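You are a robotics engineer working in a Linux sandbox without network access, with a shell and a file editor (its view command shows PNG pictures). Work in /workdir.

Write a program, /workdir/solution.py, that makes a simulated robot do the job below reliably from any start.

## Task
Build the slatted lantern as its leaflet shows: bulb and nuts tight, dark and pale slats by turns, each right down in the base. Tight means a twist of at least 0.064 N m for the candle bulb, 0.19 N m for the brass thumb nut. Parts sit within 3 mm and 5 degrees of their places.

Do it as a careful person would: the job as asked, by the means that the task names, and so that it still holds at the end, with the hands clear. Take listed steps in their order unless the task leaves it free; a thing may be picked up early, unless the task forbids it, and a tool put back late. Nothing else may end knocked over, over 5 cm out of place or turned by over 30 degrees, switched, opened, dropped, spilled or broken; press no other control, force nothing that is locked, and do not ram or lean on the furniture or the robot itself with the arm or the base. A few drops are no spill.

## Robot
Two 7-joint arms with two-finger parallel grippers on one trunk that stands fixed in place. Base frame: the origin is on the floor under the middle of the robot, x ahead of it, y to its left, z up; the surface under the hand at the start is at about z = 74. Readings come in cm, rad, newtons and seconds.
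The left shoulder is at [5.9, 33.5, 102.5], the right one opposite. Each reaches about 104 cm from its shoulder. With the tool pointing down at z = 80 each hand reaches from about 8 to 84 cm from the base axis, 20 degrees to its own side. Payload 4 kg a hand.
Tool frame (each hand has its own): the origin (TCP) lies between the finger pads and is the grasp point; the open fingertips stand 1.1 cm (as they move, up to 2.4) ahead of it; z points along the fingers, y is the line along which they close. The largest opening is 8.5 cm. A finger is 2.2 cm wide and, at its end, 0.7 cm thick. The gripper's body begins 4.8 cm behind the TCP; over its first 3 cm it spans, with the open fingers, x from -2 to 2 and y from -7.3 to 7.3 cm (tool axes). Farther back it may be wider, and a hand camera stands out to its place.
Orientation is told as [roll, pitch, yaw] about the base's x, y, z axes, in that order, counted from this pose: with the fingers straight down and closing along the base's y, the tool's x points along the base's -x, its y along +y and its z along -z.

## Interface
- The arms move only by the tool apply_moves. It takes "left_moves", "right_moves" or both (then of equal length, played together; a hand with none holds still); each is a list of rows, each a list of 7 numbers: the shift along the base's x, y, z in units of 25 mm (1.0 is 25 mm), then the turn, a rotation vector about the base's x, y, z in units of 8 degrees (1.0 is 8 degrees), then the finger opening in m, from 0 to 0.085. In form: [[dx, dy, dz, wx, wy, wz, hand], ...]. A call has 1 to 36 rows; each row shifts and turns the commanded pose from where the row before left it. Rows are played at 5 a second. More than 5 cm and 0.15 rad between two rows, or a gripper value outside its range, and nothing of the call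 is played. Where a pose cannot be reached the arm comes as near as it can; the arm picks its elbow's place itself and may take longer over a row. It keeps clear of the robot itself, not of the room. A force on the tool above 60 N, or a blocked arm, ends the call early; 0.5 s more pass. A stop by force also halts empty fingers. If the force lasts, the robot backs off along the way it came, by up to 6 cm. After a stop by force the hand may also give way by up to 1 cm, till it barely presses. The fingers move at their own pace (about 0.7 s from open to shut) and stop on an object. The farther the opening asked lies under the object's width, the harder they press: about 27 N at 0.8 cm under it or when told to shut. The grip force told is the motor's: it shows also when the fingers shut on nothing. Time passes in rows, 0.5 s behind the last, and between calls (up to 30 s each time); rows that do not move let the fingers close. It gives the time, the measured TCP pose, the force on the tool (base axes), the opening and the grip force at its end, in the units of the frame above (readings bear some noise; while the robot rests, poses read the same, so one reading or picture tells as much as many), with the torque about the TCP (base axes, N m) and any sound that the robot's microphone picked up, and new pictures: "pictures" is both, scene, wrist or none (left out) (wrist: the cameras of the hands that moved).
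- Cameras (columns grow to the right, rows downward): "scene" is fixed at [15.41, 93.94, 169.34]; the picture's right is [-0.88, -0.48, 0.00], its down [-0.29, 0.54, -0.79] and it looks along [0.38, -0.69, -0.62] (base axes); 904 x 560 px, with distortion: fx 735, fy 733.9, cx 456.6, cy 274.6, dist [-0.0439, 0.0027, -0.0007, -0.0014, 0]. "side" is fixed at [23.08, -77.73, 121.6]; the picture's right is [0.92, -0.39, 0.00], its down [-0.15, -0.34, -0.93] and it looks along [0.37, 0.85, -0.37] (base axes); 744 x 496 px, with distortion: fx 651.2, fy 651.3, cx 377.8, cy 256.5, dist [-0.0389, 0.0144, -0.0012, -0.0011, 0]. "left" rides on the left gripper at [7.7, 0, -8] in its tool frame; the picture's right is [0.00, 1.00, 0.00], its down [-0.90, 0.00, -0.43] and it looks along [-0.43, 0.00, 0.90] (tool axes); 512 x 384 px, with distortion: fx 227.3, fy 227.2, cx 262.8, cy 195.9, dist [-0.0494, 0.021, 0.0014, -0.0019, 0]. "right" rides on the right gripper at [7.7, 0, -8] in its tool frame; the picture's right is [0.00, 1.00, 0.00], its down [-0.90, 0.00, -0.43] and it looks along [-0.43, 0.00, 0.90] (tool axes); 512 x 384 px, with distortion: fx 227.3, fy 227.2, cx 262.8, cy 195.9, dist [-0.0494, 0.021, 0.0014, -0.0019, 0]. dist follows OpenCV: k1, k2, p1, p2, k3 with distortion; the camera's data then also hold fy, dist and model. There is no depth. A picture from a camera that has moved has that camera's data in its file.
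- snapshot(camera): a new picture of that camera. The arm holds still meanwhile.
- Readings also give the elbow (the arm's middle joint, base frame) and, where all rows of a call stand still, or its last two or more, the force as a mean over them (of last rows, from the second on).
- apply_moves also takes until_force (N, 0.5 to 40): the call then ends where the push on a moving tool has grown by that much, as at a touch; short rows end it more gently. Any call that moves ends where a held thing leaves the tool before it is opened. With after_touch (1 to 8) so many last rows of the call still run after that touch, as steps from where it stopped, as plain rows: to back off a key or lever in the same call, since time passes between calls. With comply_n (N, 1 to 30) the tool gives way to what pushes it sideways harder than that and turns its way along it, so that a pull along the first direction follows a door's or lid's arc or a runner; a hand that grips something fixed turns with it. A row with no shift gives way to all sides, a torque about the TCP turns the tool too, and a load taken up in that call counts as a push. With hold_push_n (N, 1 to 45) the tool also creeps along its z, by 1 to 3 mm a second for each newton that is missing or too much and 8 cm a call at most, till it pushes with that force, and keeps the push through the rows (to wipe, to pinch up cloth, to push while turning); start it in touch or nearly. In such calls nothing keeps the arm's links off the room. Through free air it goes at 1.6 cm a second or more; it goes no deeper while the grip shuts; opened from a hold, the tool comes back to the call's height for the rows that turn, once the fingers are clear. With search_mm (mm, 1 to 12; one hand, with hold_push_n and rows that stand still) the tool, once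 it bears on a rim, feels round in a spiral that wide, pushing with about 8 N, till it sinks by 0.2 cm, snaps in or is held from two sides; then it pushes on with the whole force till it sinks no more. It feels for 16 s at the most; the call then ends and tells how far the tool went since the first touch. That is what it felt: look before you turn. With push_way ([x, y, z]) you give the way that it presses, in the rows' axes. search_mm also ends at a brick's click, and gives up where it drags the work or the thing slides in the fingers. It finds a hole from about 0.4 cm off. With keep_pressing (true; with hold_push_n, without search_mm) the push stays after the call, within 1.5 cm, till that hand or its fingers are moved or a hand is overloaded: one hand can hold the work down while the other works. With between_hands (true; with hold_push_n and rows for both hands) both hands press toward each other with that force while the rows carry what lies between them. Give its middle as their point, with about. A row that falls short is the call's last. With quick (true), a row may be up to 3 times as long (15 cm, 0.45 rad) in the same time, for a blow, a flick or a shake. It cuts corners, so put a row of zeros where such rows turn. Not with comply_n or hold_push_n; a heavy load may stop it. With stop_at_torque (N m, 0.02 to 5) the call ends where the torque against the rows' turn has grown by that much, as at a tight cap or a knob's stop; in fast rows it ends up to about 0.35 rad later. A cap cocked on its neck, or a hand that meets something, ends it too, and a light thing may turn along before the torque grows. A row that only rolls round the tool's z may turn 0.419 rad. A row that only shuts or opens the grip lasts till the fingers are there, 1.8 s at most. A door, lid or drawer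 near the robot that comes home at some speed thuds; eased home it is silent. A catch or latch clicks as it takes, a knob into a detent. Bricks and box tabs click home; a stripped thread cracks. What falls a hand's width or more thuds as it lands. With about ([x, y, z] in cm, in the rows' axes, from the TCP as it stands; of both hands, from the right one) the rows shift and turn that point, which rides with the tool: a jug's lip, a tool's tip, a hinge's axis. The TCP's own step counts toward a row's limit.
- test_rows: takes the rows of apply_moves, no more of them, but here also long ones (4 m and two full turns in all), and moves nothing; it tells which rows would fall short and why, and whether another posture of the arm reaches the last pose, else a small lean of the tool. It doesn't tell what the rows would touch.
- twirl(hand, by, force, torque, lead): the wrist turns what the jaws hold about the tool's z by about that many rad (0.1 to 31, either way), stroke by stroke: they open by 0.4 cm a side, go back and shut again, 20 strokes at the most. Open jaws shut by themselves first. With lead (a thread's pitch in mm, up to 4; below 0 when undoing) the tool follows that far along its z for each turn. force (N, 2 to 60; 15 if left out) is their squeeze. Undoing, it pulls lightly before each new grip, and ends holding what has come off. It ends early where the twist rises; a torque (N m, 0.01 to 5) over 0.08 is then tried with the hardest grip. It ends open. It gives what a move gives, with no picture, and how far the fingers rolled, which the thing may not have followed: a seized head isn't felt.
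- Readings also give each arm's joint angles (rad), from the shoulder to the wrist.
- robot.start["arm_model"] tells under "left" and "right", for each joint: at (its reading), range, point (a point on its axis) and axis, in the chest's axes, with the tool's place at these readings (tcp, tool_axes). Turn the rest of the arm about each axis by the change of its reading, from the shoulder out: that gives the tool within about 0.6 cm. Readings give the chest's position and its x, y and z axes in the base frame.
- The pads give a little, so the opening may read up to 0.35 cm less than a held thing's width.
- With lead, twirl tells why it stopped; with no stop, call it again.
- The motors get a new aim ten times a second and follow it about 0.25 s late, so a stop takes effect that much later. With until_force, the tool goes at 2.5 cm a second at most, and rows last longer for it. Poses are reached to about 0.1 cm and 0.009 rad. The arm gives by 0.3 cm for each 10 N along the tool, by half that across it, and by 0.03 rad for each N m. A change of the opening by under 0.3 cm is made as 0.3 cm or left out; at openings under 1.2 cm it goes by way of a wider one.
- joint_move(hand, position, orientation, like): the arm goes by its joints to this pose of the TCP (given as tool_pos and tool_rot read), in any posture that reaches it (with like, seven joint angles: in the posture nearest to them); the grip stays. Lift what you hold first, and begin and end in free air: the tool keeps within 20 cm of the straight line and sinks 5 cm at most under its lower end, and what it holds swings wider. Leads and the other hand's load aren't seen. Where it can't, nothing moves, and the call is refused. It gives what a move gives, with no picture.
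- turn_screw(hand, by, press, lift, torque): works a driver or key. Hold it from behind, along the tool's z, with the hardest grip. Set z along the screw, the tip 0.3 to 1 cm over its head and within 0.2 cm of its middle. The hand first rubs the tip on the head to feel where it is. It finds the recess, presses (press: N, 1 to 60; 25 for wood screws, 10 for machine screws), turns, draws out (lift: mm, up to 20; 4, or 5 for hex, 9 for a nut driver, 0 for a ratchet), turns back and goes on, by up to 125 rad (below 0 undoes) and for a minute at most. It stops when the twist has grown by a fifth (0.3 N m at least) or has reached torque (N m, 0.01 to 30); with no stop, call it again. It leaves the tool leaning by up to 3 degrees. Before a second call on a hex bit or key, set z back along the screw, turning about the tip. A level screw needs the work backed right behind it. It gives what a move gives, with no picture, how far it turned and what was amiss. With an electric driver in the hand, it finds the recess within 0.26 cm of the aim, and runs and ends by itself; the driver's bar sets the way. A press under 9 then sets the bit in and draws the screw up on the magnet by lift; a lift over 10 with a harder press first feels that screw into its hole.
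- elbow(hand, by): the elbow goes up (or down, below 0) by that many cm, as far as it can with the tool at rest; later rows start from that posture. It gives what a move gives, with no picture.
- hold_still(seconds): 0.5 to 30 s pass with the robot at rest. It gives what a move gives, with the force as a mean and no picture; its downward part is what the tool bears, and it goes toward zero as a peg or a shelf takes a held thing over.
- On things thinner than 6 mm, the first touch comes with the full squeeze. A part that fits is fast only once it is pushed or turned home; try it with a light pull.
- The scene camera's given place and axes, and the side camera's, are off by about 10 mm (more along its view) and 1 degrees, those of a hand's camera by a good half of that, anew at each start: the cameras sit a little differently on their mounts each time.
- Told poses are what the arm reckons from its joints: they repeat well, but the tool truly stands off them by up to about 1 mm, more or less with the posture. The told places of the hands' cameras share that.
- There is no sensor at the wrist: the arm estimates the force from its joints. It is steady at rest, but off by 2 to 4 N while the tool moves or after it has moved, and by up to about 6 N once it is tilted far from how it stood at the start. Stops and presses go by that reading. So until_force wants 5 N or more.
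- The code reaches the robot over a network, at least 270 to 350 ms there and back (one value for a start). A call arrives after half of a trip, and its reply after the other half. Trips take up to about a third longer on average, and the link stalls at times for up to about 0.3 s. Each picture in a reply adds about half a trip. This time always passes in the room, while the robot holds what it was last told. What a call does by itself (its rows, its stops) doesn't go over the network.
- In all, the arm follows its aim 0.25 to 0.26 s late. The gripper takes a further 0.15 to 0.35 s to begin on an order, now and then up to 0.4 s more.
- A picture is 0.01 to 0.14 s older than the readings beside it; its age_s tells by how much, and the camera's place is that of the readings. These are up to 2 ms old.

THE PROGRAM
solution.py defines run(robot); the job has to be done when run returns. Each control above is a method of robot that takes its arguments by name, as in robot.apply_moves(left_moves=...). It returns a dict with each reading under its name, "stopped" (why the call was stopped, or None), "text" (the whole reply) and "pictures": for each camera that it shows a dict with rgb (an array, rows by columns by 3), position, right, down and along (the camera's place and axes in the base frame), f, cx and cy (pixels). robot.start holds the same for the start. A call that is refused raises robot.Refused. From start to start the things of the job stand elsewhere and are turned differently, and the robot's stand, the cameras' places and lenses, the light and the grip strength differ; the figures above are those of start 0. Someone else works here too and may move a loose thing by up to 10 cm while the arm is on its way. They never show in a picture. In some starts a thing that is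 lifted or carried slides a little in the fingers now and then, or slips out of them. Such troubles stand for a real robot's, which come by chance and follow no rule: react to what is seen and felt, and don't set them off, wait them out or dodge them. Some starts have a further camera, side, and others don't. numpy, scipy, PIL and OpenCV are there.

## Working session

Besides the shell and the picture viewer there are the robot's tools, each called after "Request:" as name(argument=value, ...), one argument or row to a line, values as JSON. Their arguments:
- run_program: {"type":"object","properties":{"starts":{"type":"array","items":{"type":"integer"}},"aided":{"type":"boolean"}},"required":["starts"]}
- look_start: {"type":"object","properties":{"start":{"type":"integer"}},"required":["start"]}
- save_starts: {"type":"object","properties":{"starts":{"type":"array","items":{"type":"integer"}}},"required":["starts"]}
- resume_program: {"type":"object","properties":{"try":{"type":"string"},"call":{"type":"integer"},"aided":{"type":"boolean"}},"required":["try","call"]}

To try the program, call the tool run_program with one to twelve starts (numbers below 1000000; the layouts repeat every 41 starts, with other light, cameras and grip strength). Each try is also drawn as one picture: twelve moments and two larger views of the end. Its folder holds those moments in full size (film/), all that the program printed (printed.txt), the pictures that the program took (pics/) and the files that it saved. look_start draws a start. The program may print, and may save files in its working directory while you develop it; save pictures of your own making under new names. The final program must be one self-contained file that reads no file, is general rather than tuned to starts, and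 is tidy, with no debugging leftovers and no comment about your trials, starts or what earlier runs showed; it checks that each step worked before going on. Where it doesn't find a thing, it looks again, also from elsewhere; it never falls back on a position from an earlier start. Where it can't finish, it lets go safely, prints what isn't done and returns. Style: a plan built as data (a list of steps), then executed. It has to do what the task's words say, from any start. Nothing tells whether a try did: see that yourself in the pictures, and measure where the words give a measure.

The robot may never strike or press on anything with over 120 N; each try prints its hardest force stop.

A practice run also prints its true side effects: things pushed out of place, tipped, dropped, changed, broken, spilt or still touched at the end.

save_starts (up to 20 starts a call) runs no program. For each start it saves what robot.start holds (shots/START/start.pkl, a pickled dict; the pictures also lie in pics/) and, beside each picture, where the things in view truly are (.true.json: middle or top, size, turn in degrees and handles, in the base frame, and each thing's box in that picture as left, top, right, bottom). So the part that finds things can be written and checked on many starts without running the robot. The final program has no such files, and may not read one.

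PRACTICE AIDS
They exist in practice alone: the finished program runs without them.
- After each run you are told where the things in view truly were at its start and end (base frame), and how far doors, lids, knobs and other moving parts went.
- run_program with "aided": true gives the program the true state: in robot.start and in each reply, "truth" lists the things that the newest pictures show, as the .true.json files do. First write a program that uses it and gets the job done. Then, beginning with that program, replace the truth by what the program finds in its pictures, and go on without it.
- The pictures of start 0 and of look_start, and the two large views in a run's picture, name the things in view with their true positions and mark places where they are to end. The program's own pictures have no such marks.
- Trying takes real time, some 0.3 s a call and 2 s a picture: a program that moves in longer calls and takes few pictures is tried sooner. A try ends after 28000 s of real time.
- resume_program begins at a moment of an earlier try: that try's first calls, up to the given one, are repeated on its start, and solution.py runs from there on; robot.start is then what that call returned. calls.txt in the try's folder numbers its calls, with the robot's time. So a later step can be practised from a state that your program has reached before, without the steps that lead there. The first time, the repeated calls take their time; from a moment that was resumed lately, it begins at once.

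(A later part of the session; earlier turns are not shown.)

```bash
cd /workdir/dev; cat src/e_view.py src/f_find.py
```

```text
# ----------------------------------------------------------------------------------------------
# Pictures, and fitting the known shapes to their edges
# ----------------------------------------------------------------------------------------------

POOR_MERIT, FAIR_MERIT, GOOD_MERIT = 0.25, 0.36, 0.55
FIXED = (1e-3,) * 3 + (1e-5,) * 3
TONE_MIX = np.array([[0.33, 0.34, 0.33], [0.9, -0.9, 0], [0.45, 0.45, -0.9]], np.float32)
SHADE_MIX = np.array([[0.33, 0.34, 0.33], [1, 0, -1], [-0.5, 1, -0.5]], np.float32)


def remembered(method):
    """Keeps a method's results for as long as its object lives."""
    def recall(self, *key):
        if (method, key) not in self.known:
            self.known[method, key] = method(self, *key)
        return self.known[method, key]
    return recall


class View:
    """A picture, the pose of its camera, and the solids that stood in front of it."""

    def __init__(self, picture, lens_error=np.eye(4), screens=()):
        self.rgb, self.screens = np.ascontiguousarray(picture["rgb"]), list(screens)
        self.focal = np.array([picture["f"], picture.get("fy", picture["f"])], float)
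        self.centre = np.array([picture["cx"], picture["cy"]], float)
        self.distortion = np.array(picture.get("dist", np.zeros(5)), float)
        axes = np.column_stack([picture["right"], picture["down"], picture["along"]])
        self.told = pose(picture["position"], Rotation.from_matrix(axes).as_matrix())
        self.place = self.told @ lens_error
        self.size = np.array(self.rgb.shape[1::-1])
        self.tones = cv2.GaussianBlur(self.rgb.astype(np.float32) @ TONE_MIX.T, (0, 0), 0.6)
        across, down = (cv2.Sobel(self.tones, -1, *order) / 8 for order in ((1, 0), (0, 1)))
        energy = (across ** 2 + down ** 2).sum(2)
        self.grain = 1.0 + math.sqrt(np.percentile(energy, 40))
        lean = np.dstack([(across ** 2 - down ** 2).sum(2), 2 * (across * down).sum(2)])
        self.edges = cv2.GaussianBlur(lean / (energy + (2.5 * self.grain) ** 2)[..., None], (0, 0), 0.7)
        self.white, self.known = np.full(3, 150.0), {}

    @property
    def eye(self):
        return self.place[:3, 3]

    def project(self, points):
        local = (points - self.eye) @ self.place[:3, :3]
        depth = np.maximum(local[..., 2], 1e-3)
        x, y = np.clip(local[..., 0] / depth, -2, 2), np.clip(local[..., 1] / depth, -2, 2)
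        k1, k2, p1, p2, k3 = self.distortion
        r2 = x * x + y * y
        scale = 1 + r2 * (k1 + r2 * (k2 + r2 * k3)) * (r2 < 3) + 2 * (p1 * y + p2 * x)
        return np.stack([x * scale + p2 * r2, y * scale + p1 * r2], -1) * self.focal + self.centre

    def rays(self, pixels):
        flat = cv2.undistortPoints(((pixels - self.centre) / self.focal).reshape(-1, 1, 2), np.eye(3), self.distortion)
        return unit(np.column_stack([flat[:, 0], np.ones(len(flat))]) @ self.place[:3, :3].T)

    def sees(self, points, solids=(), screened=True):
        pixels = self.project(points)
        seen = ((pixels > 4) & (pixels < self.size - 5)).all(1)
        if not seen.any():
            return seen
        ways = unit(points - self.eye)
        middle = unit(ways[seen].mean(0))
        spread = math.acos(min((ways[seen] @ middle).min(), 1))
        for solid in [*self.screens, *solids] if screened else solids:
            to_solid = solid.place[:3, 3] - self.eye
            far, size = length(to_solid), length(solid.half)
            if far < size or math.acos(np.clip(to_solid @ middle / far, -1, 1)) < spread + math.asin(size / far):
                seen &= ~solid.blocks(self.eye, points)
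        return seen

    @cached_property
    def clear(self):
        """1 where the picture is not taken up by the robot itself, else 0."""
        columns, rows = np.meshgrid(*(np.arange(2, n, 4.0) - 0.5 for n in self.size))
        points = self.eye + 100 * self.rays(np.dstack([columns, rows]))
        hidden = np.any([solid.blocks(self.eye, points, -0.15) for solid in self.screens] + [points[:, 0] * 0], 0)
        return cv2.resize(1 - hidden.reshape(rows.shape).astype(np.float32), tuple(self.size))

    @remembered
    def likeness(self, colour):
        """How well each pixel agrees with a colour, beside whether it counts."""
        shades = np.log((cv2.GaussianBlur(self.rgb.astype(np.float32), (0, 0), 0.8) + 8) / (self.white + 8)) @ SHADE_MIX.T
        low, high = np.transpose(colour)
        outside = np.maximum(np.maximum(low - shades, shades - high), 0) / (0.12, 0.035, 0.008)
        return np.dstack([np.exp(-(outside ** 2).sum(2)) * self.clear, self.clear]).astype(np.float32)


def sample(image, pixels):
    """An image's values at some pixels."""
    flat = pixels.reshape(-1, 2).astype(np.float32)
    table = np.resize(flat, (len(flat) // 1000 + 1, 1000, 2))
    values = cv2.remap(image, table, None, cv2.INTER_LINEAR, borderMode=cv2.BORDER_CONSTANT)
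    return values.reshape(-1, *image.shape[2:])[:len(flat)].reshape(*pixels.shape[:-1], *image.shape[2:])


class Trace:
    """The edges of a thing that a view ought to show, as points in the thing's frame."""

    def __init__(self, kind, place, view, solids, pixels_apart=3.0):
        self.view = view
        eye = carry(inverse(place), view.eye)
        spacing = pixels_apart * length(eye - kind.height / 2 * Z) / view.focal[0]
        pieces = []
        for piece in [*kind.solids, *kind.holes]:
            points, along, inward, contour = piece.outline(eye, spacing)
            hole = piece.half[2] == 0
            keep = contour if hole else np.ones(len(points), bool)
            for other in kind.solids:
                if other is not piece:
                    keep = keep & ~other.blocks(eye, points) & (hole | (other.distance(points) > 0.01))
            foreshortened = np.linalg.norm(np.cross(along, unit(points - eye)), axis=1)
            darker = contour & (kind.colour in (BLACK, DARK) or hole and kind is not COLLAR)
            pieces.append(np.column_stack([points, along, inward, np.where(contour, 1, 0.3) * foreshortened, darker])[keep])
        pieces = np.vstack(pieces)
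        self.whole = pieces[:, 9].sum()
        pieces = pieces[view.sees(carry(place, pieces[:, :3]), solids, kind is not FINGERS)]
        self.points, self.along, self.inward = pieces[:, :3], pieces[:, 3:6], pieces[:, 6:9]
        self.weight, self.darker = pieces[:, 9], pieces[:, 10] > 0

    def laid(self, place):
        """The edge points in the room and in the picture, and the edges' outward normals in the picture."""
        points = carry(place, self.points)
        pixels, ahead, inside = self.view.project(points + 0.01 * np.stack([0 * points, self.along, self.inward]) @ place[:3, :3].T)
        normals = unit(ahead - pixels)[:, ::-1] * (1, -1)
        return points, pixels, normals * np.where(((inside - pixels) * normals).sum(1) > 0, -1, 1)[:, None]

    def match(self, pixels, normals, reach):
        """How far the nearest fitting edge lies along each normal, and how sure that is."""
        steps = np.arange(-reach - 1, reach + 1.01, 0.5)
        beside = normals[:, None, None, ::-1] * (1, -1) * np.array([-1.2, 0, 1.2])[:, None]
        tones = sample(self.view.tones, pixels[:, None, None] + steps[:, None, None] * normals[:, None, None] + beside).mean(2)
        slope = tones[:, 2:] - tones[:, :-2]
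        strength = np.linalg.norm(slope, axis=2) * np.where(self.darker[:, None] & (slope[..., 0] < 0), 0.25, 1)
        before, here, after = strength[:, :-2], strength[:, 1:-1], strength[:, 2:]
        appeal = np.sqrt(here) * ((here >= before) & (here > after)) * np.exp(-0.7 * (steps[2:-2] / reach) ** 2)
        pick = np.arange(len(pixels)), appeal.argmax(1)
        before, here, after = before[pick], here[pick], after[pick]
        offset = steps[2:-2][pick[1]] + 0.25 * np.clip((after - before) / np.maximum(2 * here - before - after, 1e-6), -1, 1)
        return offset, (appeal[pick] > 0) * here ** 4 / (here ** 4 + (2 * self.view.grain) ** 4)


def traces(kind, place, views, solids, pixels_apart=3.0):
    middle = carry(place, [kind.height / 2 * Z])
    near = [view for view in views if (np.abs(view.project(middle) - view.size / 2) < view.size * 0.9).all()]
    return [t for t in (Trace(kind, place, view, solids, pixels_apart) for view in near) if len(t.points) >= 4]


def scan(kind, place, shifts, views, solids):
    """How well the pictures' edges agree with a thing at each of some shifts from a pose."""
    total, weight = np.zeros(len(shifts)), 6.0
    for trace in traces(kind, place, views, solids, 5.0):
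        some = slice(None, None, len(trace.points) // 50 + 1)
        points, _, normals = (values[some] for values in trace.laid(place))
        wanted = np.column_stack([normals[:, 0] ** 2 - normals[:, 1] ** 2, 2 * normals[:, 0] * normals[:, 1]])
        found = sample(trace.view.edges, trace.view.project(points + shifts[:, None]))
        total += np.maximum((found * wanted).sum(2), -0.2) @ trace.weight[some]
        weight += trace.weight[some].sum()
    return total / weight


@dataclass(eq=False)
class Body:
    """A thing to be fitted. The slack is how far it may shift and turn in the pivot's frame."""
    kind: Kind
    place: np.ndarray
    views: list
    solids: list                            # what may hide it
    slack: tuple = FIXED
    pivot: np.ndarray = None
    agreement: float = 0.0                  # the share of the expected edges that is there
    seen: float = 0.0                       # how many whole outlines the pictures ought to show

    def merit(self):
        share = colour_share(self.kind, self.place, self.views, self.solids)
        return self.agreement * min(1, self.seen + 0.4) * min(1, 0.2 + 2 * share)

    def is_there(self):
        return self.agreement > 0.55 or self.merit() > POOR_MERIT


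def fit(bodies, rigs=(), reaches=(3, 2, 1.5, 1.5)):
    """Moves things, and the cameras of each rig alike, till the things' edges lie on the pictures'.

    A rig is a pair of views and their slack. Each thing may look a little larger or smaller than its model."""
    found = [(n, trace) for n, body in enumerate(bodies) for trace in traces(body.kind, body.place, body.views, body.solids)]
    pivots = [pose(carry(b.place, b.kind.height / 2 * Z)) if b.pivot is None else b.pivot for b in bodies]
    slacks = [(*b.slack, 0.06 / np.ptp(b.kind.skin(), axis=0).max()) for b in bodies] + [(*slack, 1) for _, slack in rigs]
    prior = np.diag(1 / np.square(np.ravel(slacks)))
    change, moves = np.zeros(len(prior)), [np.eye(4)] * (len(bodies) + len(rigs))
    first = {thing: thing.place for thing in [*bodies, *(view for views, _ in rigs for view in views)]}

    def levers(frame, points, pull):
        pull = pull @ frame[:3, :3]
        return np.hstack([pull, np.cross(carry(inverse(frame), points), pull)])

    for reach in reaches if found else ():
        slopes, offsets, weights, owners = [], [], [], []
        for n, trace in found:
            points, pixels, normals = trace.laid(bodies[n].place)
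            offset, sure = trace.match(pixels, normals, reach)
            pull = ((trace.view.project(points + 0.01 * np.eye(3)[:, None]) - pixels) * normals).sum(2).T / 0.01
            slope = np.zeros((len(points), len(moves), 7))
            slope[:, n, :6] = levers(shifted(pivots[n], pivots[n][:3, :3] @ moves[n][:3, 3]), points, pull)
            slope[:, n, 6] = ((points - carry(bodies[n].place, bodies[n].kind.height / 2 * Z)) * pull).sum(1)
            for m, (views, _) in enumerate(rigs, len(bodies)):
                slope[:, m, :6] = -levers(trace.view.place, points, pull) * (trace.view in views)
            for column, values in zip((slopes, offsets, weights, owners),
                                      (slope.reshape(len(points), -1), offset, sure * trace.weight, np.full(len(points), n))):
                column.append(values)
        slopes, offsets, weights, owners = (np.concatenate(column) for column in (slopes, offsets, weights, owners))
        step = np.zeros(len(change))
        for scale in np.array([1, 0.6, 0.4, 0.35]) * reach:
            trust = weights / (1 + ((offsets - slopes @ step) / scale) ** 2) ** 2
            step = np.linalg.solve(slopes.T @ (slopes * trust[:, None]) + prior, slopes.T @ (trust * offsets) - prior @ change)
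        change = change + step
        change[6::7] = 0
        moves = [pose(c[:3], turn(c[3:6])) for c in change.reshape(-1, 7)]
        hits = weights * np.exp(-((offsets - slopes @ step) / 0.9) ** 2)
        for n, body in enumerate(bodies):
            body.place = pivots[n] @ moves[n] @ inverse(pivots[n]) @ first[body]
            body.agreement = hits[owners == n].sum() / (sum(t.weight.sum() for m, t in found if m == n) + 3)
            body.seen = sum(t.weight.sum() / t.whole for m, t in found if m == n)
        for (views, _), move in zip(rigs, moves[len(bodies):]):
            for view in views:
                view.place = first[view] @ move


def refit(body, shifts, swings=((0, 0, 0),)):
    """Fits a thing that has most likely stayed, but may have moved by one of some shifts and swings in its pivot's frame."""
    pivot, rough = pose(carry(body.place, body.kind.height / 2 * Z)) if body.pivot is None else body.pivot, []
    shifts = shifts @ pivot[:3, :3].T
    for swing in swings:
        place = turned(body.place, pivot[:3, :3] @ swing, pivot[:3, 3])
        scores = scan(body.kind, place, shifts, body.views, body.solids) - np.linalg.norm(shifts * (0.06, 0.06, 0.015), axis=1)
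        rough.append((scores.max(), shifted(place, shifts[scores.argmax()])))
    rival = replace(body, place=max(rough, key=lambda item: item[0])[1])
    for each in body, rival:
        fit([each], reaches=(5, 3, 2, 1.5))
    return rival if rival.merit() > 1.05 * body.merit() + 0.02 else body


def grid(x, y, z, step):
    """Shifts up to a bound along each axis."""
    return np.array(list(product(*(np.arange(-bound, bound + step / 2, step) for bound in (x, y, z)))))


def colour_share(kind, place, views, solids):
    """The share of a thing's visible body that has its colour."""
    points = carry(place, kind.core())
    votes = sum(view.sees(points + 0.6 * unit(view.eye - points), solids) @ sample(view.likeness(kind.colour), view.project(points))
                for view in views)
    return votes[0] / (votes[1] + 0.5)


def calibrate(views):
    """The error of a hand camera's mount that makes the features of its pictures meet in the room."""
    sift, features, pairs = cv2.SIFT_create(1500, contrastThreshold=0.02), [], []
    for view in views:
        grey = cv2.resize(cv2.cvtColor(view.rgb, cv2.COLOR_RGB2GRAY), None, fx=1.5, fy=1.5, interpolation=cv2.INTER_CUBIC)
        keys, looks = sift.detectAndCompute(grey, None)
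        pixels = (np.array([key.pt for key in keys]).reshape(-1, 2) + 0.25) / 1.5 - 0.5
        features.append((view.rays(pixels) @ view.place[:3, :3], looks))

    def misses(error, pairs):
        mount, result = pose(error[:3], turn(error[3:])), []
        for a, b, ways_a, ways_b in pairs:
            a, b = a.told @ mount, b.told @ mount
            plane = unit(np.cross(b[:3, 3] - a[:3, 3], ways_a @ a[:3, :3].T))
            result.append((plane * (ways_b @ b[:3, :3].T)).sum(1) * views[0].focal[0])
        return np.concatenate(result)

    for (a, (ways_a, looks_a)), (b, (ways_b, looks_b)) in combinations(zip(views, features), 2):
        matches = np.array([(m.queryIdx, m.trainIdx) for m, second in cv2.BFMatcher().knnMatch(looks_a, looks_b, k=2)
                            if m.distance < 0.75 * second.distance]).reshape(-1, 2)
        if len(matches) >= 8 and length(a.eye - b.eye) > 3:
            ways_a, ways_b = ways_a[matches[:, 0]], ways_b[matches[:, 1]]
            good = (np.linalg.norm(ways_a - ways_b, axis=1) > 0.02) & (np.abs(misses(np.zeros(6), [(a, b, ways_a, ways_b)])) < 12)
            pairs.append((a, b, ways_a[good], ways_b[good]))
    if sum(len(pair[2]) for pair in pairs) < 60:
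        raise Trouble("the pictures have too little in common to calibrate a hand camera")
    error, usual = np.zeros(6), np.array([0.6, 0.6, 0.6, 0.012, 0.012, 0.012])
    for scale in (2, 0.6, 0.3):
        error = least_squares(lambda e: np.append(misses(e, pairs), 0.15 * e / usual), error, loss="cauchy", f_scale=scale, x_scale=usual).x
    return pose(error[:3], turn(error[3:]))


# ----------------------------------------------------------------------------------------------
# Finding things: the pictures vote for a colour over the table, and the edges decide
# ----------------------------------------------------------------------------------------------

WORK_AREA = ((43.0, 90.0), (-60.0, 60.0))
SMALL_SLACK = (0.3, 0.3, 0.1, 0.02, 0.02, 0.03)


def mat_colour(views, floor):
    """The mat is the bluest thing on the table."""
    points = np.array(list(product(*(np.arange(*span) for span in WORK_AREA), [floor])))
    colours = np.vstack([sample(view.rgb, view.project(points))[view.sees(points)] for view in views]) + 1.0
    colours = colours[colours.sum(1) > np.percentile(colours.sum(1), 20)]
    warmth = colours[:, 0] / colours[:, 2]
    return np.median(colours[warmth < np.percentile(warmth, 30)], 0)


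class Votes:
    """The share of some views that show a colour, on level grids over an area."""

    def __init__(self, views, area=WORK_AREA, cell=0.4):
        self.views, self.cell, self.known = views, cell, {}
        self.grid = np.stack(np.meshgrid(*(np.arange(*span, cell) for span in area), indexing="ij"), -1)

    @remembered
    def layer(self, colour, level):
        points = np.dstack([self.grid, np.full(self.grid.shape[:2], level * self.cell)])
        votes = sum(sample(view.likeness(colour), view.project(points)) for view in self.views)
        return votes[..., 0] / (votes[..., 1] + 0.3)

    @remembered
    def contrast(self, colour, level, size):
        """A layer without the bands of the table's edges."""
        layer = self.layer(colour, level)
        return layer - 0.9 * np.maximum(*(ndimage.gaussian_filter1d(layer, size / self.cell, axis) for axis in (0, 1)))

    def score(self, kind, place):
        """The vote for a thing that is moved from a pose near the origin to each point of the grid."""
        core = carry(place, kind.core())
        size = 2 + 2 * round(np.linalg.norm(core[:, :2], axis=1).max())
        steps = np.unique(np.round(core / self.cell).astype(int), axis=0)
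        pad, (rows, columns) = np.abs(steps[:, :2]).max(), self.grid.shape[:2]
        layers = {k: np.pad(self.contrast(kind.colour, k, size), pad, "edge") for k in set(steps[:, 2])}
        return sum(layers[k][pad + i:pad + i + rows, pad + j:pad + j + columns] for i, j, k in steps) / len(steps)


def resting_poses(kind, floor, tilts):
    """The poses in which a thing may rest on the floor with its middle over the origin."""
    for lean in tilts:
        axes = turn(lean * DEG * X)
        middle = axes @ kind.core().mean(0)
        skin = kind.skin() @ axes.T - middle
        period = 2 * math.pi / (kind.spins if lean % 180 == 0 else 1)
        count = 1 if period < 0.5 else math.ceil(period * np.linalg.norm(skin[:, :2], axis=1).max() / (0.8 if lean % 90 == 0 else 1.2))
        for yaw in np.arange(count) * period / count:
            yield pose((0, 0, floor - skin[:, 2].min()), turn(yaw * Z)) @ pose(-middle, axes)


def collides(part, others):
    """Whether a thing would share much of its room with one of some others."""
    def inside(a, b):
        if a.kind in SLATS and b.kind is RACK or length(a.middle() - b.middle()) > 18:
            return 0.0
        points = carry(a.place, a.kind.core())
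        return (np.min([solid.distance(points) for solid in b.solids()], 0) < 0).mean()
    return any(max(inside(part, other), inside(other, part)) > 0.2 for other in others)


def is_borne(part, bench):
    """Whether a thing neither floats nor is sunk into the mat or the table."""
    if not bench.surroundings:
        return True
    skin = carry(part.place, part.kind.skin())
    return clearance(skin, 0, [bench.mat, bench.surroundings[0]]) > -0.3 and clearance(skin, 0, bench.solids(part)) < 0.35


def judge(kind, place, views, solids, slack=(0.5, 0.5, 0.5, 0.08, 0.08, 0.08), reaches=(3, 2, 1.5, 1.5)):
    """The part that grows out of fitting a kind of thing from a pose."""
    body = Body(kind, place, views, solids, slack)
    fit([body], reaches=reaches)
    return Part(kind, body.place, merit=body.merit())


def settle(kind, guesses, shifts, views, solids):
    """The fits that grow out of the most promising of some rough poses."""
    rough = []
    for place in guesses:
        scores = scan(kind, place, shifts, views, solids)
        rough.append((scores.max(), shifted(place, shifts[scores.argmax()])))
    rough.sort(key=lambda item: -item[0])
    return [judge(kind, place, views, solids) for score, place in rough[:5] if score > 0.7 * rough[0][0]]


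def search(kind, tilts, votes, bench, others):
    """The best fits at the spots that look like a kind of thing, the most likely spot first."""
    solids = bench.things()
    places = list(resting_poses(kind, bench.floor, tilts))
    scores = np.array([np.maximum(*(votes.score(kind, shifted(place, z * Z)) for z in (-MAT_THICKNESS, kind.raised / 2)))
                       for place in places])
    best = scores.max(0)

    def best_fit(guesses, spot, reach):
        on_mat = bench.mat is not None and bench.mat.distance(np.array([*spot[:2], bench.floor])) < 0.01
        heights = np.arange(-0.3 if on_mat else -MAT_THICKNESS - 0.2, kind.raised + 0.1, 0.3)
        shifts = np.array(list(product(*[np.arange(-reach, reach + 0.1, 0.25)] * 2, heights)))
        guesses = [place for place in guesses if not collides(Part(kind, place), others)]
        fits = [part for part in settle(kind, guesses, shifts, votes.views, solids) if is_borne(part, bench) and not collides(part, others)]
        return max(fits, key=lambda part: part.merit, default=None)

    peaks = np.argwhere((best == ndimage.maximum_filter(best, 7)) & (best > 0.05))
    for i, j in sorted(peaks, key=lambda peak: -best[tuple(peak)])[:40]:
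        near = np.s_[max(i - 2, 0):i + 3, max(j - 2, 0):j + 3]
        local = scores[(slice(None), *near)].reshape(len(places), -1)
        spots = votes.grid[near].reshape(-1, 2)[local.argmax(1)]
        order = [k for k in np.argsort(-local.max(1)) if local[k].max() > 0.6 * best[i, j]]
        most = 20 if kind is BULB else 8
        order = order[:most] + [k for k in order[most:] if abs(places[k][2, 2]) > 0.99][:2]
        part = best_fit([shifted(places[k], (*spots[k], 0)) for k in order], votes.grid[i, j], 1.0)
        if part and len(tilts) > 2 and 0.2 < part.merit < 0.65:
            spot = carry(part.place, kind.core().mean(0)) * (1, 1, 0)
            again = best_fit([shifted(place, spot) for place in places], spot, 0.5)
            part = again if again and again.merit > part.merit else part
        if part:
            yield part


def distinct(parts, count, least=FAIR_MERIT):
    kept = []
    for part in sorted(parts, key=lambda part: -part.merit):
        if part.merit > least and len(kept) < count and not collides(part, kept):
            kept.append(part)
    return kept


def find(kind, count, votes, bench, hints=(), tilts=None):
    """Up to so many things of a kind that the bench does not know yet; the hints are tried first."""
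    others = bench.parts + bench.fixtures
    parts = [judge(kind, place, votes.views, bench.things(), SMALL_SLACK)
             for place in hints if not collides(Part(kind, place), others)]
    if len(distinct(parts, count)) < count:
        tilts = tilts or kind.tilts
        for group in (tilts[:1], tilts[1:]) if len(tilts) == 2 else (tilts,):
            for part in islice(search(kind, group, votes, bench, others), 2 * count + 4):
                parts.append(part)
                if sum(kept.merit > GOOD_MERIT for kept in distinct(parts, count)) == count:
                    break
            if len(distinct(parts, count)) == count:
                break
    return distinct(parts, count)


def find_mat(views, floor):
    votes = Votes(views, cell=0.25)
    labels, _ = ndimage.label(ndimage.binary_opening(votes.layer(MAT, floor / votes.cell) > 0.45, iterations=3))
    sizes = np.bincount(labels.ravel())
    sizes[0] = 0
    middle, size, angle = cv2.minAreaRect(votes.grid[sizes[labels] > 0.15 * sizes.max()].astype(np.float32))
    if abs(wrap(angle, 180)) > 45:
        size = size[::-1]
    return Solid("box", pose((*middle, floor - MAT_THICKNESS / 2), turn(wrap(angle, 90) * DEG * Z)), np.array([*size, MAT_THICKNESS]) / 2)


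def upright(place, height):
    return pose((*place[:2, 3], height), turn(heading(place) * Z))


def map_bench(rigs):
    """Finds the base and the fixtures, and trims the mounts of the cameras that took each rig of views."""
    bench, views = Bench(), [view for rig in rigs for view in rig]
    votes = Votes(views)
    anchors = find(BASE, 1, votes, bench)
    if not anchors:
        raise Trouble("the base is not in sight")
    bench.fixtures = anchors[:]
    anchors += find(FRAME, 1, votes, bench, tilts=(0,)) + find(SLEEVE, 4, votes, bench, tilts=(0,))
    bodies = [Body(part.kind, part.place, views, [s for other in anchors if other is not part for s in other.solids()],
                   (0.5, 0.5, 0.5, 0.02, 0.02, 0.02)) for part in anchors]
    bodies += [Body(FINGERS, view.told @ inverse(CAMERA_MOUNT), [view], []) for view in views]
    for reaches in (8, 5, 3, 2), (3, 2, 1.5):
        fit(bodies, [(rig, (0.5, 0.5, 0.5, 0.01, 0.01, 0.01)) for rig in rigs], reaches)
    place = bodies[0].place
    bench.lantern = pose(place[:3, 3], turn(wrap(heading(place), math.pi / 2) * Z))
    bench.floor = place[2, 3] - BASE_HEIGHT
    bench.mat = find_mat(views, bench.floor)
    bench.fixtures = [Part(BASE, bench.lantern)]
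    (near, right, _), (far, left, _) = bench.mat.extent()
    bench.area = (near - 6, far + 0.5), (right - 4, left + 4)
    bench.surroundings = [box((near - 4.5, far + 30), (right - 3, left + 3), (0, bench.floor - MAT_THICKNESS)),
                          bar((far + 3.3, 0, bench.floor - 1.5), (far + 18.3, 0, bench.floor + 26), 1, 70)]
    votes = Votes(views, bench.area)
    bench.parts = [Part(body.kind, body.place) for body in bodies[1:len(anchors)]]
    bench.surroundings += [solid.at(part.place) for part in bench.parts for solid in part.kind.stand]
    for kind in SLATS:
        bench.parts += find(kind, 4, votes, bench, tilts=(0,))
    racks = [upright(slat.place @ inverse(slot), bench.floor) for slat in bench.loose(*SLATS) for slot in RACK_SLOTS]
    bench.fixtures += find(RACK, 2, votes, bench, racks)
    bench.fixtures += find(HOLDER, 1, votes, bench)
    for fixture in bench.fixtures:
        fixture.seat = fixture.place
    slats = [Part(DARK_SLAT, rack.place @ slot) for rack in bench.all(RACK) for slot in RACK_SLOTS]
    bench.parts = bench.loose(FRAME, SLEEVE) + slats
    for slat in slats:
        slat.kind = max(SLATS, key=lambda kind: colour_share(kind, slat.place, views, bench.things(slat)))
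    return bench


def take_stock(bench, views, hints=()):
    """Checks that the loose parts are where they were, and looks for those that are not."""
    seen = [judge(part.kind, part.place, views, bench.things(part), SMALL_SLACK) for part in bench.loose(*KIT)]
    bench.parts = bench.fitted(*KIT)
    seen += distinct([judge(hint.kind, hint.place, views, bench.things(), SMALL_SLACK) for hint in hints], 1, GOOD_MERIT - 0.1)
    for kind, count in KIT.items():
        least = POOR_MERIT if kind in SLATS else GOOD_MERIT - 0.1
        bench.parts += distinct([part for part in seen if part.kind is kind], count - len(bench.all(kind)), least)
    votes = Votes(views, bench.area)
    for kind, count in KIT.items():
        bench.parts += find(kind, count - len(bench.all(kind)), votes, bench)
    for part in bench.loose(COLLAR, NUT, SHADE):
        for level in bench.floor, bench.floor - MAT_THICKNESS:
            if tilt(part.place) < 8 * DEG and abs(part.place[2, 3] - level) < 0.35:
                part.place = pose((*part.middle()[:2], level))
```

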